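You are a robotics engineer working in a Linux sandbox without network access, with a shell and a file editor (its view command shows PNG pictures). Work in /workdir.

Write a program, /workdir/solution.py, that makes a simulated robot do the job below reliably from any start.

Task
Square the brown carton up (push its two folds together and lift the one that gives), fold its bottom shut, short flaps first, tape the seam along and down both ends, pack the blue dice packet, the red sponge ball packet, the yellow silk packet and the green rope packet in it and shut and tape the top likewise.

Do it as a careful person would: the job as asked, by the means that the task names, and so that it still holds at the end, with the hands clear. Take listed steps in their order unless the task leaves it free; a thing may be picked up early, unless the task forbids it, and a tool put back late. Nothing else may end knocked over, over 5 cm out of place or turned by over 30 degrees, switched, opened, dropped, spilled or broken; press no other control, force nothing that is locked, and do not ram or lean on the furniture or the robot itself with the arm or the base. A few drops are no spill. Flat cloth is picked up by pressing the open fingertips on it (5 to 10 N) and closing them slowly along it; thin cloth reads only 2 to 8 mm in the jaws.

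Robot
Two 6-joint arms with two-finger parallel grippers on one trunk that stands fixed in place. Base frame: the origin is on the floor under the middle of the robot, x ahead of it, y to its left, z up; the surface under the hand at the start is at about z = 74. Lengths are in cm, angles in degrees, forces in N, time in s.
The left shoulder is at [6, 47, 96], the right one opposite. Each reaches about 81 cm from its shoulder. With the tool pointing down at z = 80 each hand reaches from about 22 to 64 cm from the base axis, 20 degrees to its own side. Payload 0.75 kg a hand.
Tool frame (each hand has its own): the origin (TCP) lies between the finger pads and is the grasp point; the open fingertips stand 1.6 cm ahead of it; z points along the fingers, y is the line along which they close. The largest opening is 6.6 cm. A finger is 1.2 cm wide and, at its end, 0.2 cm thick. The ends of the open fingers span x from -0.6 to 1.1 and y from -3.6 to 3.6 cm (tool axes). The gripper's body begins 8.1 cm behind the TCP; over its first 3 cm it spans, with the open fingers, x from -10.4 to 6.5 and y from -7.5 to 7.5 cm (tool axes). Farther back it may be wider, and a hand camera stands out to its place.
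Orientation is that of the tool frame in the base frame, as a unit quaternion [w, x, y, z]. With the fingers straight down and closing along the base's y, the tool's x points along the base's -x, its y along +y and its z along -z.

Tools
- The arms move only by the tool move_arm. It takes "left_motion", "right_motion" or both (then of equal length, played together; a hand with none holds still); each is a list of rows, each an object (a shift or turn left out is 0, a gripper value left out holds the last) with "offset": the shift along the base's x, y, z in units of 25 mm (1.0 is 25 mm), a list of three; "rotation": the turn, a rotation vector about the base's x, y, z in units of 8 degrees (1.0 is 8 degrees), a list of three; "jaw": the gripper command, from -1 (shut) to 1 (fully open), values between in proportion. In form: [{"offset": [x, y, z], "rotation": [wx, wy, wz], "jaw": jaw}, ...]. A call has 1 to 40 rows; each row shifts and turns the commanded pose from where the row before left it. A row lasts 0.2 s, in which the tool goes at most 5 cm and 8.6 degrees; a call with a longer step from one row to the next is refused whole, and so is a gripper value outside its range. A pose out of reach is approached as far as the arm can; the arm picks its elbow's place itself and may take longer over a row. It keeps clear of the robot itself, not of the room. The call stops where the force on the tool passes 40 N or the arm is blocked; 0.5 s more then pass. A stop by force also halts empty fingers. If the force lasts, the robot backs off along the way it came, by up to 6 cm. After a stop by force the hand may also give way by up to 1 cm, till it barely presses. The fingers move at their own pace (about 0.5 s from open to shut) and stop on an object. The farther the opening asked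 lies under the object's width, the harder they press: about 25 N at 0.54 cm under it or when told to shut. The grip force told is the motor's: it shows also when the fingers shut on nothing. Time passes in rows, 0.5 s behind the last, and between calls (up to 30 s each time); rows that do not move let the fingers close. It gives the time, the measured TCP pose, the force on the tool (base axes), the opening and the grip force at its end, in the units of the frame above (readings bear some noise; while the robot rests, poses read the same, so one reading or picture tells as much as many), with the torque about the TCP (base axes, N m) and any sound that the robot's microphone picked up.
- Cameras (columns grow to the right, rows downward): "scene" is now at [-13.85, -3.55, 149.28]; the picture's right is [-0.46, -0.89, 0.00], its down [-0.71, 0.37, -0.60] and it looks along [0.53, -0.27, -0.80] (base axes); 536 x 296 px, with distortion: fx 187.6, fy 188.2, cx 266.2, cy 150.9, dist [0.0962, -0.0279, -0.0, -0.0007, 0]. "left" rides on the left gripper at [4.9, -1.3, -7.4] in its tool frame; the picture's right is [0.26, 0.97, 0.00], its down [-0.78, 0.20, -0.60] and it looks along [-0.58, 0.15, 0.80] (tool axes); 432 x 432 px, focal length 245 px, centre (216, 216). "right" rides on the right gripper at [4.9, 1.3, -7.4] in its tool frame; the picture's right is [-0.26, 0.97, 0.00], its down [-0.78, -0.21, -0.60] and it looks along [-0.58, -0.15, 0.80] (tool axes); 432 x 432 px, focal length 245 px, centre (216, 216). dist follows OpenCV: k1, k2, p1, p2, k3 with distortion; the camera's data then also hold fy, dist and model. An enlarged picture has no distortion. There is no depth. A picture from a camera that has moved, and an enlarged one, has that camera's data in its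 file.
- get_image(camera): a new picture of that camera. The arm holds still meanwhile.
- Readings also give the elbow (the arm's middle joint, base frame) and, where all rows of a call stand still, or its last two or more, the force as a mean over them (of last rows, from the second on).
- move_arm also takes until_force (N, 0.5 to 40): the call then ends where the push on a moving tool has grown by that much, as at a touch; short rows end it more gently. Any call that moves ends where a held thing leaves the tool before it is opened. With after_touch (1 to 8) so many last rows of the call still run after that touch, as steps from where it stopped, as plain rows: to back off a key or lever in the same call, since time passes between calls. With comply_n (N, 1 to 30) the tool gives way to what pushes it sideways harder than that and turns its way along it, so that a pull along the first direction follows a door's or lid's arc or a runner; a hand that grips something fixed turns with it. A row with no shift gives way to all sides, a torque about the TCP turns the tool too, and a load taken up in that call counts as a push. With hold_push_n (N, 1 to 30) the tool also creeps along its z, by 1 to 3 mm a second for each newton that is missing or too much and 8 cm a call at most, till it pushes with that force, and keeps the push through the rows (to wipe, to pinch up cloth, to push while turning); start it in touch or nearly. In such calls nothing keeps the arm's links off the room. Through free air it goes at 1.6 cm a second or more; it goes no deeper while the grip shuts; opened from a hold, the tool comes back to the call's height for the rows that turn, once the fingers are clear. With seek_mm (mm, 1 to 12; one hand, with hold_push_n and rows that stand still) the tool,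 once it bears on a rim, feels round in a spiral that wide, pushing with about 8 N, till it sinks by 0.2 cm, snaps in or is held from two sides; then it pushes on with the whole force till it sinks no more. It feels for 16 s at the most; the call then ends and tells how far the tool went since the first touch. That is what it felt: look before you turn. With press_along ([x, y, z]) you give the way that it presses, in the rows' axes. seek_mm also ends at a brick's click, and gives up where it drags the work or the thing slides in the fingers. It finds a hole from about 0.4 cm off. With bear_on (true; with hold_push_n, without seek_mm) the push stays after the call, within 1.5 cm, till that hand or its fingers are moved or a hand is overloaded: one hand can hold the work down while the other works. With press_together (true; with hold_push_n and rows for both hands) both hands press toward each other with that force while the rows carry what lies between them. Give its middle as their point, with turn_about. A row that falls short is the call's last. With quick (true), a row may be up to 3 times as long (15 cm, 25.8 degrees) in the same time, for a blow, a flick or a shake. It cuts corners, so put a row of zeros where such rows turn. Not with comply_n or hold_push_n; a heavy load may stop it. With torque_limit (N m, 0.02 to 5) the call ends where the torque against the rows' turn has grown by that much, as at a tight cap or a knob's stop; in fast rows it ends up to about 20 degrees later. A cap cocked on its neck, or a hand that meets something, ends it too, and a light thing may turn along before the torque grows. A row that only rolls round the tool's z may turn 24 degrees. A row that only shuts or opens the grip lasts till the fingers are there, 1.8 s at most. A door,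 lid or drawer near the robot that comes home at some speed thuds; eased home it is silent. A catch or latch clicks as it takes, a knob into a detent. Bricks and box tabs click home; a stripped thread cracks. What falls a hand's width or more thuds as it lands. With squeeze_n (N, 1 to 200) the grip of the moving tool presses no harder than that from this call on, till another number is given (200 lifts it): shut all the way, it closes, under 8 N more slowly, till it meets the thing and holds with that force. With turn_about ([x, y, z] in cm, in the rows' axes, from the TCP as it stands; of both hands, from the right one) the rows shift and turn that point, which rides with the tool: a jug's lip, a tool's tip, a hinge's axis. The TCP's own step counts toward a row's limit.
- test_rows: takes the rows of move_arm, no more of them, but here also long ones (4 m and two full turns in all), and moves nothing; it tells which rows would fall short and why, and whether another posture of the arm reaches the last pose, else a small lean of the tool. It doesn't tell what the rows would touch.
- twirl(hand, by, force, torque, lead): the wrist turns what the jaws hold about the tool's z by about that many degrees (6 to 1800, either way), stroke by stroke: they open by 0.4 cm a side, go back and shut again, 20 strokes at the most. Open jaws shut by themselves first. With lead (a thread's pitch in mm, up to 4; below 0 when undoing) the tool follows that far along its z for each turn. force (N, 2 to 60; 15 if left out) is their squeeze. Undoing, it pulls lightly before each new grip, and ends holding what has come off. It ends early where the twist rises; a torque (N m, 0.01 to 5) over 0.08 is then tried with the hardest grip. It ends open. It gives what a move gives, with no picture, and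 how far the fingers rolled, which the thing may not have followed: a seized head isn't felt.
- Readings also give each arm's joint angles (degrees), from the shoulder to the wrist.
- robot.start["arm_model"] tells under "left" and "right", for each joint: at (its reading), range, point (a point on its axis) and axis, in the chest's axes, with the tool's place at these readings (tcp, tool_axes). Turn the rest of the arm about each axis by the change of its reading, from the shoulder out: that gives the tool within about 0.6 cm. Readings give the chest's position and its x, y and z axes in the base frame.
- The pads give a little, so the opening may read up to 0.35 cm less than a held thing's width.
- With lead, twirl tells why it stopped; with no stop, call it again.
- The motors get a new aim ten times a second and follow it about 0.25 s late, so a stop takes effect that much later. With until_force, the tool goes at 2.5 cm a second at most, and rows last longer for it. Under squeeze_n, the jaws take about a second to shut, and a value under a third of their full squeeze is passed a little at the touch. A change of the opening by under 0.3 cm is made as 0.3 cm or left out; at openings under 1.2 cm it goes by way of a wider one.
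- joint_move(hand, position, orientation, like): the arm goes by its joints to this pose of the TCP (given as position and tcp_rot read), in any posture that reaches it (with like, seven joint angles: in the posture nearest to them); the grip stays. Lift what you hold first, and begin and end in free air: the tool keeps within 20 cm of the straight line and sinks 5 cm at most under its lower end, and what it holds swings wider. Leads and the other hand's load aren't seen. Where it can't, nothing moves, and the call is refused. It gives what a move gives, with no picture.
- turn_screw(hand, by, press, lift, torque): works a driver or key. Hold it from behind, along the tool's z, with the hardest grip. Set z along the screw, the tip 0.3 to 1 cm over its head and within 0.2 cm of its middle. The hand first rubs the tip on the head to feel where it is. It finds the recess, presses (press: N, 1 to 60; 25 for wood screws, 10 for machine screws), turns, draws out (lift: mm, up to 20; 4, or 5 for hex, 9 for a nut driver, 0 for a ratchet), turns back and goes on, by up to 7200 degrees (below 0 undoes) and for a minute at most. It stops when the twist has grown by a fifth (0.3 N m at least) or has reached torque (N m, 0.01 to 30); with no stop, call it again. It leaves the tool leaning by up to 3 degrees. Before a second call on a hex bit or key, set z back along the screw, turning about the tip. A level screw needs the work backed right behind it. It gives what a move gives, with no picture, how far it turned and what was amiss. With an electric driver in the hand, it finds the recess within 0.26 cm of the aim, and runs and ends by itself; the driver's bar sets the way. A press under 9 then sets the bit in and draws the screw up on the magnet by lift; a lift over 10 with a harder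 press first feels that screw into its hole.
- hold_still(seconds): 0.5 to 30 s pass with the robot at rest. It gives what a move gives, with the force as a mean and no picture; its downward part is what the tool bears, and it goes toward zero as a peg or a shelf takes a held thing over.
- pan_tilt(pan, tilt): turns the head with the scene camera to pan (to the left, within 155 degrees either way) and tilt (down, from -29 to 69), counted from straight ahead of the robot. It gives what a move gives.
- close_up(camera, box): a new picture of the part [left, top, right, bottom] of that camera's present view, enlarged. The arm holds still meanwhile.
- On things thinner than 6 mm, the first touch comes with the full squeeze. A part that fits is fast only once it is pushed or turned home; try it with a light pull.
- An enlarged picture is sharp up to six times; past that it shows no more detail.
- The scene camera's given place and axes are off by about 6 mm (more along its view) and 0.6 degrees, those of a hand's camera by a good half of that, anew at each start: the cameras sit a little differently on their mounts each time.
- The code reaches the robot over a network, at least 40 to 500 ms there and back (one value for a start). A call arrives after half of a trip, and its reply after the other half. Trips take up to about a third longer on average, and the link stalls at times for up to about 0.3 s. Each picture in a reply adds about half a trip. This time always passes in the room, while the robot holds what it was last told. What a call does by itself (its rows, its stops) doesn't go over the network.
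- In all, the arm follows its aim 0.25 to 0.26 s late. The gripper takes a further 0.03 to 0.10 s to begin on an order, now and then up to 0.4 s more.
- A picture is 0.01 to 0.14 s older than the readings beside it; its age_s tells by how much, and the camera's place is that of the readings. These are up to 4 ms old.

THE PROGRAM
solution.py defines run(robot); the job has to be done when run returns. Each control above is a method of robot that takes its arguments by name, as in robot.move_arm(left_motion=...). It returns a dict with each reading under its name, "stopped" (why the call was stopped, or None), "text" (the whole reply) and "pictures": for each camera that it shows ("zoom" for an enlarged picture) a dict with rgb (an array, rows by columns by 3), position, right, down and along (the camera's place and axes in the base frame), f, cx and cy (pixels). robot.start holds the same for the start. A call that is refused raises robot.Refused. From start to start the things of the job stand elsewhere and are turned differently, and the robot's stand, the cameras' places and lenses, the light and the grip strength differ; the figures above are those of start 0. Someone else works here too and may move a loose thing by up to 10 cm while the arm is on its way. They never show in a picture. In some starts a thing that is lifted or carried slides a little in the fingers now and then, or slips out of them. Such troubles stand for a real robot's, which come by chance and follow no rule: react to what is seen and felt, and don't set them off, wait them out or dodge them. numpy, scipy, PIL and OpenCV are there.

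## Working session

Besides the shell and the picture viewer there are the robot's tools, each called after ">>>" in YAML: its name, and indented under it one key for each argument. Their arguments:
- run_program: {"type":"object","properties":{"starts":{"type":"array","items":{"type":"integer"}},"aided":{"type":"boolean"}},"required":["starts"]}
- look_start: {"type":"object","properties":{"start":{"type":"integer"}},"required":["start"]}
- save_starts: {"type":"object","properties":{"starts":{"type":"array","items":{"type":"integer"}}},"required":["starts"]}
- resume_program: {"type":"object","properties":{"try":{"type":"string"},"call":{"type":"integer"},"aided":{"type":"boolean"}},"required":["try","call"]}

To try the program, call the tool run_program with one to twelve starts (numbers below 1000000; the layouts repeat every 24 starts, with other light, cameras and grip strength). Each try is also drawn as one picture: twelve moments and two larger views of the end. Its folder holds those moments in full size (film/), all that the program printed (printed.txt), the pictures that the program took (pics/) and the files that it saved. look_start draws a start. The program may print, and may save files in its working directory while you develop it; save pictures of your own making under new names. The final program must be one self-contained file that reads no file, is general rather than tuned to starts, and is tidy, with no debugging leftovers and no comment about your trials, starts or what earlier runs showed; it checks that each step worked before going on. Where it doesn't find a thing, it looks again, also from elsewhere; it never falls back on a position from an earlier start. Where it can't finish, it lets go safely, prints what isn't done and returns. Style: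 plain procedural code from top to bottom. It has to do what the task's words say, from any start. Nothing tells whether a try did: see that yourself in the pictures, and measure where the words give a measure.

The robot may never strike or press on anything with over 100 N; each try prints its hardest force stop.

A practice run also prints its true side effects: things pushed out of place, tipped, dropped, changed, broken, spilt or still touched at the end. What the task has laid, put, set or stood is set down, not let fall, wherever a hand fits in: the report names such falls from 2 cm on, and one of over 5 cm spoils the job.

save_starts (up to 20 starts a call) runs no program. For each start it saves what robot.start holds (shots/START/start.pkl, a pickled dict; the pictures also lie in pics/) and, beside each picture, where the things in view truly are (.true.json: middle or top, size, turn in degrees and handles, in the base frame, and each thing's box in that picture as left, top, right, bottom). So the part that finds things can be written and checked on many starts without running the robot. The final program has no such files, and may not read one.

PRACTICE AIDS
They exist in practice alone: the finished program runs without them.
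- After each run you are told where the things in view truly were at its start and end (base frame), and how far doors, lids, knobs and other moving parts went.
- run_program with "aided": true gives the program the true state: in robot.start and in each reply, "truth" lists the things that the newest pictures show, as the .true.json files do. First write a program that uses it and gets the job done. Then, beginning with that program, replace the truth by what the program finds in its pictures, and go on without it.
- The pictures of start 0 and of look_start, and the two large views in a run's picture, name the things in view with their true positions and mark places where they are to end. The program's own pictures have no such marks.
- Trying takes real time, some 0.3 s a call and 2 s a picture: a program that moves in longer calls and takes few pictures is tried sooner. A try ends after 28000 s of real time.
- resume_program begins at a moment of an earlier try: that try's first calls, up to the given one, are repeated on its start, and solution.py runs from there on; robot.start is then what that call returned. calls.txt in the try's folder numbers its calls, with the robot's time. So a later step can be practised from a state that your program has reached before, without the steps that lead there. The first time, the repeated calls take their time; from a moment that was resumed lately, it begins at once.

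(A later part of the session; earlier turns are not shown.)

```bash
cd /workdir && cat src/25_seebox.py src/80_pack.py src/90_run.py
```

```text
# ---------------------------------------------------------------- finding the box

# The box is known by the middle of its rim, the heading of its length, the skew of its short walls and
# how far its four upper flaps are folded in: far short, near short, left long, right long.
RIM_UPSIDE_DOWN = TABLE + 17.6
RIM_UPRIGHT = TABLE + 10.3
SLANTS = 16


def line_maps(rgb):
    """For each slant of a line in the picture, how plainly an edge of that slant runs through each pixel."""
    maps = colours(rgb)
    layers = np.dstack([maps['light'], 2 * maps['r'], 2 * maps['b']])
    y, x = np.mgrid[-10:11, -10:11]
    steps = []
    for a in np.arange(SLANTS) * 180 / SLANTS:
        along, across = x * cosd(a) + y * sind(a), y * cosd(a) - x * sind(a)
        kernel = across * np.exp(-(along / 4.5) ** 2 / 2 - (across / 0.9) ** 2 / 2)
        steps.append(np.linalg.norm(cv2.filter2D(layers, -1, kernel / np.abs(kernel).sum()), axis=2))
    steps = np.array(steps)
    plain = steps ** 2 / (steps ** 2 + (3 * np.median(steps)) ** 2)
    clear = 1 - cv2.dilate(cv2.medianBlur(maps['robot'], 5), np.ones((7, 7)))
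    return (plain - 0.6 * ndimage.gaussian_filter(plain, (0, 7, 7)) - 0.1) * clear


def panels(box):
    """The middles and the two half sides of the four walls and the four upper flaps."""
    u, w = heading(box['yaw']), heading(box['yaw'] + 90)
    rim, up, depth = box['rim'], Z, box['rim'][2] - TABLE
    if box['lying']:
        rim, up, w, depth = level(rim - w * 5.05, TABLE + 0.2 + 7.65 * cosd(box['skew'])), -w, Z, 17.5
    v = w * cosd(box['skew']) + u * sind(box['skew'])
    out = u * cosd(box['skew']) - w * sind(box['skew'])
    hinges = rim + np.array([u * 11.2, u * -11.2, v * 7.65, v * -7.65])
    halves = np.array([v * 7.65] * 2 + [u * 11.2] * 2)
    flaps = 3.7 * (np.outer(cosd(box['flaps']), up) - sind(box['flaps'])[:, None] * [out, -out, w, -w])
    if box['strip']:
        flaps[2:] *= 0.71
    return (np.vstack([hinges - up * depth / 2, hinges + flaps - np.outer((0.35, 0.35, 0, 0), up)]),
            np.vstack([halves, halves * 0.975]), np.vstack([[up * depth / 2] * 4, flaps]))


def box_edges(cam, box):
    """Points along the edges of the box that a camera sees, their slant in the picture and their weight."""
    middles, a, b = panels(box)
    t = np.linspace(-0.9, 0.9, 10)[:, None, None]
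    points = np.array([middles + a + b * t, middles - a + b * t, middles + b + a * t, middles - b + a * t])
    steps = np.diff(project(cam, points[:, [0, -1]]), axis=1) / 9
    weights = np.ones((4, 10, 8)) * np.linalg.norm(steps, axis=-1)
    weights[:2, :, :4] *= 0.5
    weights[2, :, :4] *= np.minimum(1, 0.1 + np.abs(box['flaps']) / 45)
    weights[3, :, 4:] = 0
    weights[..., 4:6] *= min(box['flaps'][2:]) < 75
    slants = np.round(np.arctan2(steps[..., 1], steps[..., 0]) * SLANTS / np.pi).astype(int) % SLANTS
    rays, normals = points.reshape(-1, 3) - cam['place'], np.cross(a, b)
    reach = ((middles - cam['place']) * normals).sum(1) / (rays @ normals.T + 1e-9)
    hidden = reach < 0.997
    for side in (a, b):
        hidden &= np.abs(reach * (rays @ side.T) - ((middles - cam['place']) * side).sum(1)) < (side ** 2).sum(1)
    shown = ~hidden.any(1) & (weights.ravel() > 0)
    return points.reshape(-1, 3)[shown], np.repeat(slants, 10, axis=1).ravel()[shown], weights.ravel()[shown]


def fit_box(cam, expected, reach, turn, bent):
    """The box that explains a picture best within a reach and a turn of the expected one, and how well.

    bent lists the flaps that may stand far from their expected angle.
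    """
    sharp = line_maps(cam['rgb'])
    soft = ndimage.gaussian_filter(sharp, (0, 1.6, 1.6))
    scale = 100 * cam['f'] / norm(expected['rim'] - cam['place'])
    shut = min(expected['flaps'][2:]) > 75
    doubt = vec(6, 6, 20, 3 if expected['taped'] else 15, *[25 if k in bent else 4 for k in range(4)])

    def changed(x):
        return dict(expected, rim=expected['rim'] + level(x, 0), yaw=expected['yaw'] + x[2],
                    skew=expected['skew'] + x[3], flaps=expected['flaps'] + x[4:] * [not shut, not shut, 1, 1])

    def score(x, lines=soft):
        points, slants, weights = box_edges(cam, changed(x))
        uv = project(cam, points)
        fit = ndimage.map_coordinates(lines, [slants, uv[:, 1], uv[:, 0]], order=1) @ weights
        return fit / scale - 0.02 * np.log1p((x / doubt) ** 2).sum()

    shifts = np.array([(x, y, 0) for x in np.arange(-reach, reach + 0.1, 0.6) for y in np.arange(-reach, reach + 0.1, 0.5)])
    rough = []
    for yaw in np.arange(-turn, turn + 1, 3):
        for skew in [0] if expected['taped'] or shut else range(-20, 21, 4):
            x = vec(0, 0, yaw, skew - expected['skew'], 0, 0, 0, 0)
            points, slants, weights = box_edges(cam, changed(x))
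            uv = np.clip(np.round(project(cam, points + shifts[:, None])).astype(int), 0, np.array(soft.shape[:0:-1]) - 1)
            x[:2] = shifts[(soft[slants, uv[..., 1], uv[..., 0]] @ weights).argmax(), :2]
            rough.append(x)
    fits = []
    for x in sorted(rough, key=score)[-5:]:
        for k in range(4, 8):
            angles = np.arange(-60, 121, 4) - expected['flaps'][k - 4]
            x = max((np.r_[x[:k], a, x[k + 1:]] for a in [0, *angles]), key=score)
        x, _ = climb(score, x, vec(0.5, 0.5, 2, 3, 4, 4, 4, 4), 2)
        fits.append(climb(lambda x: score(x, sharp), x, vec(0.25, 0.25, 1, 1.5, 3, 3, 3, 3), 3))
    x, fit = max(fits, key=lambda f: f[1])
    return changed(x), fit


def find_box(box, bent=()):
    """The box as the scene camera shows it, if it is in about the given state; else None."""
    for turn in (15, 9, 9):
        cam = look_at(level(box['rim'], box['rim'][2] - 3), 22)
        found, fit = fit_box(cam, box, 10 if turn > 9 else 3, turn, bent)
        if norm(found['rim'] - box['rim']) < 5 and abs(found['yaw'] - box['yaw']) < turn - 2:
            break
        box = dict(box, rim=found['rim'], yaw=found['yaw'])
    least = 0.22 if S['busy'] else 0.33 if min(box['flaps'][2:]) > 75 else 0.5
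    return dict(found, fit=fit) if fit > least else None


def likeliest_box(*states):
    """The box in the first of some states if that fits plainly, or else in the one that fits best."""
    found = []
    for state in states:
        found += filter(None, [find_box(state)])
        if found and found[0]['fit'] > 0.7:
            break
    return max(found, key=lambda box: box['fit'], default=None)


def see_box(*bent):
    S['box'] = insist('the box as it should stand now', find_box, S['box'], bent)


# ---------------------------------------------------------------- packing

# The corner of the box that each packet goes to, along and across it. The two low ones share an end.
CORNERS = {'yellow': (1, 1), 'blue': (1, -1), 'red': (-1, 1), 'green': (-1, -1)}
BOX_FLOOR = TABLE + 0.75


def handover_place():
    """The spot beside the tray where the left hand sets packets down for the right one, and their heading there."""
    def cost(p):
        yaw = bearing(p - shoulder('left'))
        faults = [1.5 - clearance(S['tray'], p, yaw, (5.5, 4)), S['edge'] + 7 - p[0],
                  strain('left', p, tilted(heading(yaw), 30)) / 3, strain('right', p, tilted(heading(yaw), 8)) + 1]
        return np.maximum(faults, 0).sum() - 0.05 * p[1]

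    p = min((vec(x, y, TABLE + 2.5) for x in range(30, 46) for y in range(-22, 1)), key=cost)
    return level(p, TABLE), bearing(p - shoulder('left'))


def grip_height(name):
    """How far above a packet's middle the jaws take it."""
    height = PACKETS[name][2]
    return max(height - 0.9, 2.1) - height / 2


def floor_at(place):
    return TRAY_FLOOR if clearance([place], *S['tray place'], (10.5, 13.5)) < 0 else TABLE


def packet_near(h, name, place, yaw):
    """A packet as a hand's camera sees it near a place, or None."""
    cam = hand_view(h)
    place, yaw, _ = match(cam, packet_model(name), place, 4, yaw + np.arange(-30, 31, 6), 0.25)
    place, yaw, score = match(cam, packet_model(name), place, 1, yaw + np.arange(-5, 5.1, 1), 0.16)
    return (place, yaw) if score > 0.3 else None


def holds(h, name):
    return abs(gap(h) - PACKETS[name][1]) < 0.9


def pick(h, name, found, grip):
    """Looks at a packet from close by, takes it in the pose that grip gives and lifts it. True if it is held."""
    def back(k, aside=0.0):
        p, R = grip(*found)
        return p - R[:, 2] * k + R[:, 0] * aside, R, min(6.6, PACKETS[name][1] + 1.9)

    travel(**{h: [(level(back(8)[0], 97),) + back(8)[1:], back(8, 2.5)]}, still=1)
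    seen = packet_near(h, name, *found)
    if seen is None or norm(seen[0] - found[0]) > 2.5:
        return False
    found = seen
    follow(**{h: [back(k) for k in (6.5, 5.5, 4.5)]}, gain=0.8, step=1.2, still=1)
    seen = packet_near(h, name, *found)
    if seen is None or abs((seen[0] - found[0]) @ back(0)[1][:, 1]) > 0.8 or norm(seen[0] - found[0]) > 1.8:
        return False
    follow(**{h: [back(k) for k in (3, 1.2, 0)]}, gain=0.8, step=1.2, still=1, lagging=True)
    DBG('down', at=found[0], half=14)
    jaws(h, 0, 4)
    if not holds(h, name):
        jaws(h, 6.6)
    shift(**{h: Z * 3}, step=1)
    shift(**{h: Z * 7}, step=2)
    return holds(h, name)


def set_down(h, name, goal, height):
    """Lowers a held packet from a height onto its place and lets go."""
    follow(**{h: [raised(goal, z) for z in (height, height - 1.5, 3, 1.5)]}, gain=0.8, step=1.2, still=1)
    shift(**{h: Z * (goal[0] - pose(h)[0])[2]}, step=0.4, until_force=14)
    DBG('set', at=goal[0], half=20)
    jaws(h, PACKETS[name][1] + 1.1)
    shift(**{h: -goal[1][:, 2] * 4}, step=1)


def fetch(name, found):
    """Brings a packet to the handover spot with the left hand."""
    spot, spot_yaw = S['handover']

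    def taking(option, place, yaw):
        tilt, twist, lean, back = option
        yaw = wrap(yaw, 180, bearing(place - shoulder('left')))
        side = np.sign(wrap(bearing(place - shoulder('left')) - yaw))
        d = heading(yaw + side * twist)
        return place + Z * grip_height(name) - heading(yaw) * back, rot(d, side * lean) @ tilted(d, tilt)

    def leaving(option):
        height = PACKETS[name][2] / 2 + grip_height(name)
        return spot + Z * height - heading(spot_yaw) * option[3], tilted(heading(spot_yaw), option[0])

    options = [(tilt, 0, 0, 0) for tilt in range(20, 41, 4)] + [(40 + 6 * k, 15 * k, 12 * k, 2 * min(1, 2 * k)) for k in np.linspace(0.1, 1, 10)]
    option = easiest('left', options, lambda o: [taking(o, *found), leaving(o)])
    DBG('fetch', option)
    held = pick('left', name, found, lambda *packet: taking(option, *packet))
    if held:
        travel(left=raised(leaving(option), 9), step=3, turn=6)
        if holds('left', name):
            set_down('left', name, leaving(option), 7)
    park('left')
    return held


def put_in(name, found):
    """Takes a packet with the right hand and sets it down in its corner of the box."""
    rim, u, w = box_axes()
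    (along, across), (length, width, height) = CORNERS[name], PACKETS[name]
    goal = (level(rim + u * along * 3.8 + w * across * 3, BOX_FLOOR + height / 2 + grip_height(name) + 0.6),
            rot(u, across * 14) @ tilted(-along * u, -8))

    def taking(turn, place, yaw):
        d = heading(wrap(yaw, 180, turn))
        return place + Z * grip_height(name) + d * (6.15 - length / 2), tilted(d, -8)

    turn = easiest('right', (found[1], found[1] + 180), lambda t: [taking(t, *found)])
    if pick('right', name, found, lambda *packet: taking(turn, *packet)):
        shift(right=Z * (99 - aim('right')[0][2]), step=2)
        travel(right=raised(goal, 21), step=3, turn=6)
        if holds('right', name):
            set_down('right', name, goal, 11)
            shift(right=Z * 16, step=2)
            S['packed'].add(name)
    park('right')


def look_for_packet(name, place):
    """Finds a packet near a place, or else anywhere on the table."""
    found = find_packet(name, place, 11, floor_at(place)) or insist(
        f'the {name} packet', find_packet, name, vec(44, -5, 0), (26, 38), TABLE)
    if floor_at(found[0]) != floor_at(place):
        found = find_packet(name, found[0], 3, floor_at(found[0])) or found
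    return found


def pack():
    S['handover'] = handover_place()
    move_box(vec(42, S['handover'][0][1] - 21.5, 0), ACROSS, 3)
    for name in sorted(PACKETS, key=lambda n: norm(S['packets'][n][0] - shoulder('left'))):
        place = S['packets'][name][0]
        for _ in range(8):
            if name in S['packed']:
                break
            place, yaw = look_for_packet(name, place)
            straight = place, tilted(heading(yaw), 0)
            if floor_at(place) == TABLE and strain('right', *straight) < -0.3 and room_by_box(*straight, (11.5, 12), 8.5) > -1:
                put_in(name, (place, yaw))
            elif fetch(name, (place, yaw)):
                place = S['handover'][0]
        if name not in S['packed']:
            raise Trouble(f'I cannot get the {name} packet into the box')
    see_box()


# ---------------------------------------------------------------- the job

def begin(robot):
    S.update(robot=robot, reply=robot.start, lens=np.zeros(6), offsets={h: np.zeros(6) for h in HANDS}, busy=set(),
             crept=set(), packed=set())
    S['aim'] = {h: reading(h) for h in HANDS}
    park(*HANDS)
    call('pan_tilt', pan=-15, tilt=48)
    S['scene'] = call('get_image', camera='scene')['pictures']['scene']


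def shut_flaps():
    fold_short_flaps()
    tuck_short_flaps()
    fold_long_flaps()


def let_go():
    """Lays down what the hands hold and takes them clear."""
    if 'right' in S['busy']:
        shift(right=Z * (108 - pose('right')[0][2]), step=1.5)
        put_gun_back()
    relax(*HANDS)
    for h in HANDS:
        jaws(h, 6.6, squeeze_n=200)
    park(*HANDS)


def run(robot):
    steps = [('finding the things', (calibrate, survey, make_room)),
             ('squaring the carton up', (square_up, stand_up)),
             ('folding its bottom shut', (shut_flaps,)),
             ('taping its bottom', (tape_seam,)),
             ('packing it', (turn_over, spread_long_flaps, pack)),
             ('folding its top shut', (shut_flaps,)),
             ('taping its top', (tape_seam,))]
    begin(robot)
    try:
        while steps:
            for action in steps[0][1]:
                action()
            steps.pop(0)
    except (Trouble, robot.Refused) as trouble:
        print(f'Stopped, as {trouble}. Not done:', ', '.join(what for what, _ in steps))
        with suppress(Trouble, robot.Refused):
            let_go()
    try:
        if 'gun home' in S:
            slide_gun(*S['gun home'])
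    except (Trouble, robot.Refused) as trouble:
        print(f'The tape gun is not back at its place, as {trouble}.')
```

```bash
cd /workdir && cat src/20_see.py; cat dev/drv.py dev/f4.py; cat dev/hooks.py; cat mk.sh
```

```text
# ---------------------------------------------------------------- finding things in pictures

# Length, width and height of each packet.
PACKETS = {'blue': (8.5, 4.2, 2.8), 'red': (7.8, 4.6, 3.8), 'yellow': (11, 3.6, 2.4), 'green': (9.5, 4, 3.4)}
TRAY_FLOOR = TABLE + 0.6


def block(x, y, z):
    return np.array([(a, b, c) for a in x for b in y for c in z], float)


def drum(x, y, radius, z):
    return np.array([vec(x, y, c) + heading(a) * radius for a in range(0, 360, 15) for c in z])


# The tape gun in its own axes: x from the handle to the roller, z along the roll's axis.
GUN_HANDLE = block((-15.35, -3.3), (-2.9, -0.7), (-1.5, 1.5))
GUN_HUB = drum(3.5, 0.75, 3.7, (2.5,))
GUN_ROLL = drum(3.5, 0.75, 5.5, (-2.4, 2.4))
GUN_PLATE = np.array([(-4, -3.1, -2.9), (-4, 2.5, -2.9), (6.1, 2.9, -2.9), (14.8, -4.7, -2.9), (14, -5.6, -2.9)])
GUN_ROLLER = vec(14.1, -5.0, 0)
GUN_TAPE = np.vstack([drum(14.1, -5.0, 1.25, (-2.4, 2.4)), block((7.6,), (4.4,), (-2.4, 2.4))])
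GUN_HEIGHT = TABLE + 2.9

# How the gun can lie, by its turn about its x: hub up, plate up or on either edge. With its pitch and height then.
GUN_FACES = {0: (0, 2.9), 180: (0, 2.9), -90: (21.3, 4.9), 90: (6.5, 4.6)}


def colours(rgb):
    """Maps of what each pixel of a picture looks like, mostly from 0 to 1."""
    logs = np.log(cv2.GaussianBlur(rgb.astype(np.float32), (0, 0), 0.7) + 4)
    r, b = logs[..., 0] - logs[..., 1], logs[..., 2] - logs[..., 1]
    light = np.log(rgb.astype(np.float32).sum(-1) + 12)

    def over(v, width=0.2):
        return np.clip(0.5 + v / width, 0, 1)

    def unprinted(v):
        return cv2.morphologyEx(v, cv2.MORPH_CLOSE, cv2.getStructuringElement(cv2.MORPH_ELLIPSE, (11, 11)))

    wood = S.get('wood', vec(0.24, -0.45))
    unlike = np.hypot(r - wood[0], b - wood[1])
    return {'blue packet': unprinted(over(b - r - 0.4)),
            'red packet': unprinted(over(r + b - 0.35) * over(r - 0.3)),
            'yellow packet': unprinted(over(-0.95 - b, 0.4) * over(0.38 - r, 0.1)),
            'green packet': unprinted(over(-0.22 - r) * over(-0.1 - b)),
            'red': over(r - 0.68),
            'orange': over(r - wood[0] - 0.1, 0.1) * over(wood[1] - 0.15 - b, 0.15),
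            'robot': over(0.25 - np.hypot(r, b), 0.1) * over(S.get('glow', 5.7) - 0.5 - light),
            'grey': over(0.5 * wood[0] - 0.5 * wood[1] + 0.03 - r + b, 0.1) * over(0.12 - np.abs(r), 0.06),
            'other': np.clip(unlike / 0.25, 0, 1),
            'card': np.clip((r + b - wood.sum()) / 0.07, -1, 2) * over(0.2 - unlike, 0.1),
            'slot': np.clip(cv2.morphologyEx(light, cv2.MORPH_BLACKHAT, np.ones((11, 11))) / 0.5, 0, 1),
            'light': light, 'r': r, 'b': b}


def sample(image, uv):
    return ndimage.map_coordinates(image, [uv[..., 1], uv[..., 0]], order=1, mode='nearest')


def plan_view(cam, image, middle, half, cell):
    """A map of the picture laid out on the level plane through middle: rows along x, columns along y."""
    x, y = np.mgrid[-half[0]:half[0] + 1, -half[1]:half[1] + 1] * cell
    uv = project(cam, middle + np.stack([x, y, 0 * x], -1)).astype(np.float32)
    return cv2.remap(np.float32(image), uv[..., 0], uv[..., 1], cv2.INTER_LINEAR, borderMode=cv2.BORDER_REPLICATE)


def match(cam, model, middle, reach, yaws, cell):
    """The place near middle and the turn at which a model fits a picture best, and how well.

    The model lists (map, weight, convex solids): inside the solids' outline that map is high.
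    """
    maps = colours(cam['rgb'])
    size = max(np.linalg.norm(s, axis=1).max() for _, _, solids in model for s in solids)
    half = int(1.2 * size / cell) + 10
    span = (np.ones(2) * reach / cell).astype(int)
    views = [plan_view(cam, maps[name], middle, span + half, cell) for name, _, _ in model]
    best = None, None, -np.inf
    for yaw in yaws:
        score = 0
        for view, (_, weight, solids) in zip(views, model):
            mask = np.zeros((2 * half + 1,) * 2, np.uint8)
            for solid in solids:
                rays = middle + solid @ rot(Z, yaw).T - cam['place']
                shadow = cam['place'] + rays * (middle[2] - cam['place'][2]) / rays[:, 2:] - middle
                corners = np.round((shadow[:, 1::-1] / cell + half) * 16).astype(np.int32)
                cv2.fillConvexPoly(mask, cv2.convexHull(corners), 255, cv2.LINE_AA, 4)
            mask = mask.astype(np.float32) / 255
            band = mask - cv2.GaussianBlur(mask, (0, 0), 4)
            score = score + cv2.matchTemplate(view, band, cv2.TM_CCORR) * weight / (band * mask).sum()
        if score.max() > best[2]:
            at = np.unravel_index(score.argmax(), score.shape) - span
            best = middle + vec(*at, 0) * cell, float(yaw), float(score.max())
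    return best


def silhouette(cam, solids):
    """How much of each pixel some convex solids cover."""
    mask = np.zeros(cam['rgb'].shape[:2], np.uint8)
    for solid in solids:
        corners = np.round(project(cam, solid) * 16).astype(np.int32)
        cv2.fillConvexPoly(mask, cv2.convexHull(corners), 255, cv2.LINE_AA, 4)
    return mask.astype(np.float32) / 255


def climb(score, x, steps, rounds=9):
    """Goes uphill from x in random directions, in steps that shrink from round to round."""
    chance, best = np.random.default_rng(0), score(x)
    for size in np.geomspace(1, 0.06, rounds):
        for _ in range(14 * len(x)):
            step = chance.normal(size=len(x)) * steps * size * (chance.random(len(x)) < 0.6)
            for trial in (x + step, x - step):
                value = score(trial)
                if value > best:
                    x, best = trial, value
                    break
    return x, best


def locate(model, middle, reach, yaws, half, least):
    """Finds a model in a wide picture and measures it in a close one. None if it is not there."""
    cam = look_at(middle, min(34, half + 0.6 * np.max(reach)))
    place, yaw, _ = match(cam, model, middle, reach, yaws, 0.4)
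    place, yaw, _ = match(cam, model, place, 3, yaw + np.arange(-9, 10, 3), 0.2)
    if np.max(reach) > 6:
        cam = look_at(place, half)
    place, yaw, score = match(cam, model, place, 1.5, yaw + np.arange(-4, 4.1, 1), 0.12)
    return (place, yaw) if score > least else None


def flat_model():
    slots = [block((-3.75, -3.25), (5.1 * s, 12.4 * s), (0.4,)) for s in (1, -1)]
    crease = block((-3.75, -3.25), (-4.5, 4.5), (0.4,))
    sheet = block((-18.5, 18.5), (-12.45, 12.45), (-0.5, 0))
    return [('card', 0.6, [sheet]), ('slot', 0.5, slots), ('slot', -0.3, [crease])]


def gun_model(face):
    pitch, height = GUN_FACES[face]
    R = rot(vec(0, -1, 0), pitch) @ rot(vec(1, 0, 0), face)
    handle, hub, roll, tape, plate = (solid @ R.T + Z * (TABLE + height - GUN_HEIGHT)
                                      for solid in (GUN_HANDLE, GUN_HUB, GUN_ROLL, GUN_TAPE, GUN_PLATE))
    if face == 0:
        return [('red', 0.7, [handle, hub]), ('orange', 0.3, [roll]), ('grey', -0.3, [hub])]
    if face == 180:
        return [('red', 0.45, [handle]), ('orange', 0.3, [roll]), ('grey', 0.35, [plate])]
    return [('red', 0.5, [handle]), ('orange', 0.5, [roll, tape])]


def packet_model(name):
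    return [(name + ' packet', 1, [block(*[(-v / 2, v / 2) for v in PACKETS[name]])])]


def tray_model():
    return [('other', 1, [block((-9.9, 9.9), (-12.9, 12.9), (0,))])]


def find_flat():
    """The middle of the flat carton and the heading from its left fold to its right one."""
    return locate(flat_model(), vec(45, -18, TABLE + 0.7), (18, 28), range(0, 360, 6), 19, 0.3)


def find_gun():
    """The gun's middle, its heading and the way that it lies."""
    def best(cam, *search):
        return max((match(cam, gun_model(face), *search) + (face,) for face in GUN_FACES), key=lambda fit: fit[2])

    middle = vec(48, -46, GUN_HEIGHT)
    place, yaw, _, _ = best(look_at(middle, 34), middle, (26, 32), range(0, 360, 10), 0.4)
    cam = look_at(place, 15)
    place, yaw, _, face = best(cam, place, 6, yaw + np.arange(-28, 29, 4), 0.2)
    place, yaw, score = match(cam, gun_model(face), place, 1.5, yaw + np.arange(-4, 4.1), 0.12)
    log('     score', round(score, 2), face)
    return (place, yaw, face) if score > (0.24 if face else 0.35) else None


def gun_near(place, yaw, face):
    """The gun as the right hand's camera sees it from above its handle, if that is about where it was expected."""
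    cam = hand_view('right')
    model = [('red', 1, [GUN_HANDLE @ rot(vec(1, 0, 0), face)])]
    found, turn, _ = match(cam, model, place, 3, yaw + np.arange(-6, 7, 3), 0.2)
    found, turn, score = match(cam, model, found, 1, turn + np.arange(-2, 2.1), 0.12)
    return (found, turn) if score > 0.45 and norm(found - place) < 2.5 else (place, yaw)


def gun_lies_at(place, yaw):
    """Whether the gun's roll still shows at its place, with a hand over its handle."""
    model = [('red', 0.5, [GUN_HUB]), ('orange', 0.5, [GUN_ROLL])]
    found, _, score = match(look_at(place, 14), model, place, 5, [yaw], 0.2)
    return score < 0.25 or norm(found - place) < 1.3


def find_packet(name, middle, reach, floor):
    """A packet's middle and the heading of its length."""
    middle = level(middle, floor + PACKETS[name][2] / 2)
    return locate(packet_model(name), middle, reach, range(0, 180, 12), 10, 0.3)


def find_table_edge(cam):
    """The x at which the table's top begins."""
    middle = vec(30, -15, TABLE)
    maps = colours(cam['rgb'])
    other, light = (plan_view(cam, maps[k], middle, (24, 70), 0.5) for k in ('other', 'light'))
    off = np.flatnonzero(((other > 0.7) | (light < np.median(light[-10:]) - 0.35)).mean(1) > 0.75)
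    return middle[0] + 0.5 * (off[-1] - 23) if len(off) else middle[0] - 12
def run(robot):
    if robot.start['time_s']>0: name=autoresume(robot); name=RENAME.get(name,name)
    else: begin(robot); name=STEPS[0]
    try:
        for k in range(STEPS.index(name),len(STEPS)):
            n=STEPS[k]
            if n!=name: stage(n)
            if n==STOP: return
            D['stage']=n; D['dbg']=DBGS.get(n,0); globals()['s_'+n]()
        stage('end')
    except Trouble as e: log('TROUBLE',e)

def s_cal(): calibrate()
def s_survey(): survey()
def s_room(): make_room()
def s_square(): square_up()
def s_stand(): D['at']=level(work_place(ACROSS),86); stand_up()
def s_short(): D['at']=S['box']['rim']; fold_short_flaps()
def s_tuck(): D['at']=S['box']['rim']; tuck_short_flaps()
def s_long(): D['at']=S['box']['rim']; fold_long_flaps()
def s_tape(): D['at']=S['box']['rim']; tape_seam()
def s_flip(): D['at']=level(S['box']['rim'],87); turn_over()
def s_flare(): spread_long_flaps()
def s_pack(): pack(); tr('packet')
s_short2,s_tuck2,s_long2,s_tape2=s_short,s_tuck,s_long,s_tape
def s_home(): slide_gun(*S['gun home'])
STEPS=['cal','survey','room','square','stand','short','tuck','long','tape','flip','flare','pack','short2','tuck2','long2','tape2','home']


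# ================================================================ DEV
import re, pickle, builtins, time, sys, glob, traceback
np.set_printoptions(precision=1, suppress=True, linewidth=200)
_log = open('log.txt', 'w')
D = {'n': 0, 'T': {}, 'pics': []}
def log(*a):
    builtins.print(f"[{D['n']}]", *a, file=_log, flush=True)
def _truth(r):
    for t in r.get('truth') or []: D['T'][t['name']] = t
def call(name, **args):
    r = getattr(S['robot'], name)(**args)
    D['n'] += 1
    if 'left_position' in r: S['reply'] = r
    _truth(r)
    if name in ('close_up', 'get_image'):
        f = sys._getframe(1); st = []
        while f and len(st) < 5: st.append(f.f_code.co_name); f = f.f_back
        pic = list(r['pictures'].values())[0]
        rec = dict(n=D['n'], by=st, tag=D.get('tag'), stage=D.get('stage'), cam=args['camera'], pic={k: v for k, v in pic.items()}, T={k: dict(v) for k, v in D['T'].items()},
                   seen=[t['name'] for t in r.get('truth') or []], reply={k: v for k, v in S['reply'].items() if k not in ('pictures', 'truth', 'arm_model')},
                   S={k: v for k, v in S.items() if k not in ('robot', 'reply', 'scene', 'back', 'sights', 'heard')})
        pickle.dump(rec, open(f"p{D['n']:04d}.pkl", 'wb'))
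    elif 'text' in r:
        extra = [l for l in r['text'].split('\n') if l and not l.startswith(('time_s', 'left_', 'right_', 'chest', 'head', 'left joints', 'right joints', 'stops so far', 'stopped in'))]
        ex = ' / '.join(extra)
        if r.get('stopped') and 'until_force' not in args: log('  STOP', re.sub(r'the force on the tool passed its limit|\(the readings.*', '', str(r['stopped']))[11:90], sys._getframe(2).f_code.co_name, sys._getframe(3).f_code.co_name)
        ex = re.sub(r'hand out of reach, approached as far as the arm can: |\(1 is at the shoulder\)', '', ex)
        if ex and ('short by' in ex or ('heard' in ex and 'heard: rip' not in ex) or D.get('verbose')): log('  >>', ex[:160])
    return r
def show(tag='', hands=HANDS):
    r = S['reply']; s = f"{tag} t={r['time_s']}"
    for h in hands:
        p, R = pose(h); cp, cR = aim(h)
        s += f" | {h[0]} p{p} e{p-cp} a{norm(rotvec(R@cR.T)):.1f} F{vec(*r[h+'_wrist_force'])} g{gap(h)}"
    log(s)
def ck(name):
    pickle.dump(({k: v for k, v in S.items() if k not in ('robot', 'reply')}, dict({k: D[k] for k in ('n', 'T')}, where=[S['reply'][h + '_position'] for h in HANDS], time=S['reply']['time_s'])), open(f'ck_{name}.pkl', 'wb'))
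    log(f'#### ck {name} t={S["reply"]["time_s"]}')
def resume(robot, run, name):
    s, d = pickle.load(open(glob.glob(f'/workdir/runs/{run:03d}_*/ck_{name}.pkl')[0], 'rb'))
    S.update(dict(crept=set())); S.update(s); D.update(d); S['robot'] = robot; S['reply'] = robot.start; _truth(robot.start)
def ang():
    o = [''.join(w[0] for w in n.split()[2:]) + f"={t['now']:.0f}" for n, t in sorted(D['T'].items()) if 'now' in t]
    c = D['T'].get('brown carton')
    log('     A', ' '.join(o), *([c['centre'], c['yaw'], c['tilt']] if c else []))
def tr(*names):
    for n, t in D['T'].items():
        if any(k in n for k in names): log('     T', n.replace('brown carton', 'bc'), t.get('centre', t.get('top')), *[f'{k}={t[k]}' for k in ('yaw', 'tilt', 'now') if k in t])
_call0 = call
def call(name, **args):
    old = {k: vec(*t['centre']) for k, t in D['T'].items() if 'centre' in t}
    r = _call0(name, **args)
    for t in r.get('truth') or []:
        n = t['name']
        if n in old and n in D.get('seen', ()) and ('packet' in n or n in ('brown carton', 'red tape gun', 'stock tray', 'carton leaflet')):
            d = norm(vec(*t['centre']) - old[n]); near = min(norm(pose(h)[0] - old[n]) for h in HANDS)
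            held = n == 'brown carton' or gap('right') < 5 or gap('left') < 5
            if d > 1.0 and (not held or n in ('stock tray', 'carton leaflet')): log('  MOVED', n, old[n], t['centre'], f'hand {near:.0f}', [f.name for f in traceback.extract_stack()[-5:-1]])
    D['seen'] = [t['name'] for t in r.get('truth') or []]
    return r
def traced(name, after=None):
    f = globals()[name]
    def g(*a, **k):
        r = f(*a, **k)
        if after: after(r, *a, **k)
        else: log(name, r if r is not None else '')
        return r
    globals()[name] = g
def _cmp(name, r, t, period, fix=None):
    if r is None: log(name, 'NOT FOUND'); return
    if t is None: log(name, r[0], f'{r[1]:.0f}'); return
    c = vec(*t['centre']) + (fix(t) if fix else 0)
    log(name, r[0], f'{r[1]:.0f}', 'err', (r[0] - c)[:2], f"{wrap(r[1] - t['yaw'], period):.0f}")
traced('find_flat', lambda r: _cmp('flat', r, D['T'].get('brown carton'), 360, lambda t: heading(t['yaw']) * 7.5))
traced('find_gun', lambda r: _cmp('gun' if not r or r[2] == 0 else f'gun !! FACE {r[2]}', r, D['T'].get('red tape gun'), 360))
traced('find_packet', lambda r, n, *a: _cmp(n, r, ([t for k, t in D['T'].items() if k.startswith(n) and 'packet' in k] or [None])[0], 180))
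traced('fit_errors', lambda r, v: log('cal', r[0], f'{r[1]:.2f}'))
traced('touch_down', lambda r, h, *a: log('touch', h, r, f'tip z {min((pose(h)[0] + FINGERS[[0,1,2,3,8,9,10,11]] * vec(1, gap(h) / 6.6 + .03, 1) @ pose(h)[1].T)[:, 2]):.2f}'))
def stage(name):
    D['stage'] = name; ck(name)

def DBG(tag, *a, half=22, at=None):
    if not D.get('dbg'): return
    show(f'{tag} {[np.round(x,1).tolist() if not isinstance(x,dict) else x for x in a] if a else ""}')
    if D['dbg'] > 1:
        c = D['T'].get('brown carton'); P = at if at is not None else D.get('at', vec(40, -18, 82))
        look_at(P, half)
    ang()

def autoresume(robot):
    best = None
    for f in glob.glob('/workdir/runs/*/ck_*.pkl'):
        d, name = f.rsplit('/', 1); name = name[3:-4]
        if int(d.split('/')[-1][:3]) < 55: continue
        l = [l for l in open(d + '/log.txt') if f'#### ck {name} t=' in l]
        if not l: continue
        dt = abs(float(l[-1].split(' t=')[1]) - robot.start['time_s'])
        if dt > 8: continue
        s, dd = pickle.load(open(f, 'rb'))
        e = sum(norm(vec(*w) - robot.start[h + '_position']) for h, w in zip(HANDS, dd.get('where', [s['aim'][h][0] for h in HANDS]))) + 0.1 * dt
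        if best is None or e < best[0]: best = (e, s, dd, d, name)
    e, s, dd, d, name = best
    S.update(crept=set()); S.update(s); S.get('box', {}).setdefault('strip', False); D.update(dd); S['robot'] = robot; S['reply'] = robot.start; _truth(robot.start); log(d[14:], name, f'{e:.2f}')
    return name

def true_box():
    T = D['T']; a = vec(*T['brown carton']['centre']); c = T['brown carton']; b = S['box']
    P = {n[13:]: t for n, t in T.items() if n.startswith('brown carton ') and n in D['seen']}
    yaw = wrap(c['yaw'], 180, b['yaw']); u = heading(yaw); w = np.cross(Z, u)
    bw = [t['now'] for n, t in P.items() if n == 'back wall'] + [180 - t['now'] for n, t in P.items() if n in ('left wall', 'right wall')]
    back = [vec(*P['back wall']['centre'])] if 'back wall' in P else [vec(*t['pivot']) for n, t in P.items() if n.startswith('back') and 'flap' in n and not b.get('lying')]
    skew = b.get('skew', 0)
    if back:
        m = (a + back[0]) / 2; d = back[0] - a
        skew = -wrap(bearing(d) - yaw - 90, 180) if not b.get('lying') else np.degrees(np.arctan2(d @ u, d[2]))
    else: m = a + w * 7.65 * np.sign((b['rim'] - a) @ w)
    flaps = b['flaps'].copy()
    if not b.get('lying'):
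        for n, t in P.items():
            d = vec(*t.get('centre', m)) - m
            if 'flap' in n and ('bottom' in n) == (b['rim'][2] > 88):
                k = (0 if d @ u > 0 else 1) if n.split()[0] in ('left', 'right') else (2 if d @ w > 0 else 3)
                flaps[k] = t['now']
    return dict(rim=level(m, b['rim'][2]), yaw=yaw, skew=skew, flaps=flaps, wall=180 - bw[0] if bw else 90, tilt=c['tilt'], z=m[2])
def _see_truth():
    b = S['box']; look_at(level(b['rim'], b['rim'][2] - 3), 22); t = true_box()
    log('box', t['rim'], f"{t['yaw']:.0f}", t['flaps'], f"skew {t['skew']:.0f} tilt {t['tilt']} z {t['z']:.1f}")
    b.update(rim=t['rim'], yaw=t['yaw'], flaps=t['flaps'], skew=t['skew'])
if 'see_box' not in globals(): see_box = _see_truth
_call1 = call
def call(name, **args):
    r = _call1(name, **args)
    if name == 'move_arm' and D.get('dbg') == 3 and not D['stage'].startswith('tape') and min(pose(h)[0][2] for h in HANDS) < D.get('zmax', 97) and not any(f.name in ('come_down','travel','touch_down') for f in traceback.extract_stack()[-6:]):
        look_at(D.get('at', vec(40, -18, 82)), D.get('half', 22))
        s = ''
        for h in HANDS:
            if h + '_motion' in args:
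                p, R = pose(h); s += f" {h[0]}{p + R @ TIPS} F{np.round(vec(*S['reply'][h + '_wrist_force'])).astype(int)}"
        T = D['T']; o = [''.join(w[0] for w in n.split()[2:]) + f"={t['now']:.0f}" for n, t in sorted(T.items()) if 'now' in t and n in D['seen'] and abs(t['now']) > 3 and n.split()[2:] not in (['back', 'wall'],)]
        c = T.get('brown carton'); log(s, *o, c['centre'], c['yaw'], c['tilt'])
    return r

def true_gun():
    g = D['T']['red tape gun']; G = vec(*g['centre']); d = G - vec(*g['handles'][0]); y = -pose('right')[1][:, 1]
    n = unit(np.cross(d, y)); gx = rot(n, -np.degrees(np.arctan2(1.8, 9.3))) @ unit(d); gy = np.cross(n, gx)
    return G + 14.1 * gx - 5 * gy, np.column_stack([gx, gy, n])
def _gun_truth():
    p, R = pose('right'); look_at(p + R @ S['grip'][0] * 0.5, 19); c, G = true_gun()
    S['grip'] = R.T @ (c - p), R.T @ G; log('gun in hand', S['grip'][0], 'gx', S['grip'][1][:, 0].round(2).tolist(), 'model', gun_in_hand(45)[0], gun_in_hand(45)[1][:, 0].round(2).tolist())
if 'measure_gun' not in globals(): measure_gun = _gun_truth
def DBG_ROLL(place, lean, lag):
    if not D.get('dbg'): return
    rim, u, w = box_axes(); B = np.column_stack([u, w, Z]); p, R = pose('right')
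    s = 'RIP' if heard('rip') else ''
    if D['dbg'] > 2:
        look_at(level(rim, rim[2] + 2), 20); c = D['T']['brown carton']; g = D['T']['red tape gun']; s += f" gun {g['tilt']} {g['yaw']:.0f}"
    log(f" {(place - rim) @ B} {lean} est {(roller() - rim) @ B} lag {lag @ B} skew {rotvec(R @ roller_at(place, lean)[1].T) @ B} tw {S['twist'] @ B} F{np.round(force('right') @ B).astype(int)}", s)
traced('measure_gun', lambda r: log('seat', S['seat'], f'{r:.0f}', 'true tilt', D['T']['red tape gun']['tilt'], 'est %.1f' % (90 - abs(np.degrees(np.arcsin((pose('right')[1] @ S['grip'][1])[2, 2]))))))

traced('packet_near', lambda r, h, n, *a: _cmp(h + ' sees ' + n, r, ([t for k, t in D['T'].items() if k.startswith(n) and 'packet' in k] or [None])[0], 180))

def DBG_FLIP(point, goals):
    if not D.get('dbg'): return
    rim, u, w = box_axes(); B = np.column_stack([u, w, Z])
    log('  flip', point, *[f"{h[0]} {(pose(h)[0] - g[0]) @ B} {rotvec(pose(h)[1] @ g[1].T) @ B} F{force(h) @ w:.0f}" for h, g in goals.items()])

def from_picture(robot, run, n):
    r = pickle.load(open(glob.glob(f'/workdir/runs/{run:03d}_*/p{n:04d}.pkl')[0], 'rb'))
    st = glob.glob(f'/workdir/runs/{run:03d}_*')[0].split('_')[-1]
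    s, d = pickle.load(open([f for f in sorted(glob.glob(f'/workdir/runs/*_{st}/ck_*.pkl')) if int(f.split('/')[-2][:3]) <= run][-1], 'rb'))
    S.update(s); S.update(r['S']); D.update(n=n, T=r['T'], stage='tape', seen=r['seen']); S['robot'] = robot; S['reply'] = robot.start

def _box_after(r, cam, expected, *a):
    f, fit = r; keep = S.get('box'); S['box'] = f
    try:
        t = true_box(); e = '' if f['lying'] else f"err {(f['rim'] - t['rim'])[:2]}"
        log('box', f['rim'], f"{f['yaw']:.0f} fit {fit:.2f}", e, f"{f['yaw'] - t['yaw']:.0f} skew {f['skew']:.0f}/{t['skew']:.0f}", f['flaps'].round().astype(int), t['flaps'].round().astype(int), *([f"wall {t['wall']:.0f}"] if f['lying'] else [f"TILT {t['tilt']}"] if abs(t['tilt'] - 90) > 1 else []))
    except Exception as e: log('box', f, fit)
    S['box'] = keep
traced('fit_box', _box_after)
_tg1 = true_gun
def true_gun():
    g = D['T']['red tape gun']; G = vec(*g['centre']); d = unit(G - vec(*g['handles'][0])); n0 = _tg1()[1][:, 2]
    if abs(d[2]) > 0.85: return _tg1()
    n = min((rot(d, a) @ n0 for a in np.arange(-25, 25, 0.25)), key=lambda n: abs(n[2] - cosd(g['tilt'])))
    gx = rot(n, -np.degrees(np.arctan2(1.8, 9.3))) @ d; A = np.column_stack([gx, np.cross(n, gx), n])
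    return G + A @ GUN_ROLLER, A

traced('gun_lies_at', lambda r, *a: r or log('gun moved')); traced('is_taped', lambda r, *a: log('is_taped', a, r)); traced('gun_near', lambda r, *a: _cmp('gun near', r, D['T'].get('red tape gun'), 360)); traced('push_folds', lambda r, *a: log('push_folds', a[2], r))

def troller():
    look_at(level(S['box']['rim'], S['box']['rim'][2] + 4), 24); t = true_box(); c, G = true_gun()
    u = heading(t['yaw']); B = np.column_stack([u, np.cross(Z, u), Z]); p, R = pose('right'); g = R.T @ G
    rim0 = D.setdefault('rim0', t['rim'])
    return dict(r=(c - t['rim']) @ B, lean=np.degrees(np.arctan2(G[:, 0] @ u, -G[2, 0])), side=np.degrees(np.arcsin(G[:, 0] @ B[:, 1])),
                sw=np.degrees(np.arctan2(g[2, 0], g[0, 0])), pry=np.degrees(np.arcsin(g[1, 0])), box=((t['rim'] - rim0) @ B)[:2], yaw=t['yaw'], tilt=t['tilt'], B=B)
def gun_yaw(u):
    g = D['T']['red tape gun']; G = pose('right')[1] @ S['grip'][1]; dd = vec(*g['centre']) - vec(*g['handles'][0])
    def res(x):
        A = turned(x) @ G
        return np.r_[(A @ vec(9.3, 1.8, 0) - dd) / 0.05, (np.degrees(np.arccos(abs(A[2, 2]))) - min(g['tilt'], 180 - g['tilt'])) / 0.4, wrap(bearing(A[:, 0]) - g['yaw']) * norm(A[:2, 0]) / 0.1]
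    return turned(least_squares(res, np.zeros(3)).x) @ G, vec(*g['centre'])
def DBG_ROLL(place, lean, push):
    rim, u, w = box_axes(); e = S['end']
    s = ''.join(k[0].upper() for k in ('rip', 'snap') if heard(k)); T = -e * w @ S['reply']['right_torque']
    if not D.get('dbg'):
        if push and place[2] < 0: D.setdefault('roll', []).append(f"{place[2]:.0f}:{T:.1f}{s}")
        elif D.get('roll'): log('wall', *D.pop('roll'))
        if -1 < place[2] < -0.5 and push: log('wall', e, *D.pop('roll'), f'push {push:.1f}')
        return
    if place[0] > 13 and place[2] > -5: return
    look_at(level(rim, rim[2] + 4), 24); t = true_box(); ut = heading(t['yaw']); A, c = gun_yaw(ut); B = np.column_stack([ut * e, np.cross(Z, ut), Z]); g = pose('right')[1].T @ A
    log(f"{place[[0, 2]]} p{push:.1f} e{(roller() - rim) @ np.column_stack([u * e, w, Z])} T{(c + A @ GUN_ROLLER - t['rim']) @ B} l{np.degrees(np.arcsin(A[:, 0] @ B[:, 0])):.0f} c{np.degrees(np.arcsin(A[:, 0] @ B[:, 1])):.0f} y{np.degrees(np.arcsin(A[:, 2] @ B[:, 0])):.0f} q{S['reply']['right_joint angles'][5]:.0f} g{gap('right'):.2f} M{T:.2f}", *([f"b{(t['rim'] - rim)[:2]}"] if norm(t['rim'] - rim) > 1.2 else []), s)
#!/bin/bash
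cd /workdir; cat src/*.py dev/hooks.py "$@" > solution.py; (cd /tmp && python3 -c "exec(open('/workdir/solution.py').read())") && echo built
```

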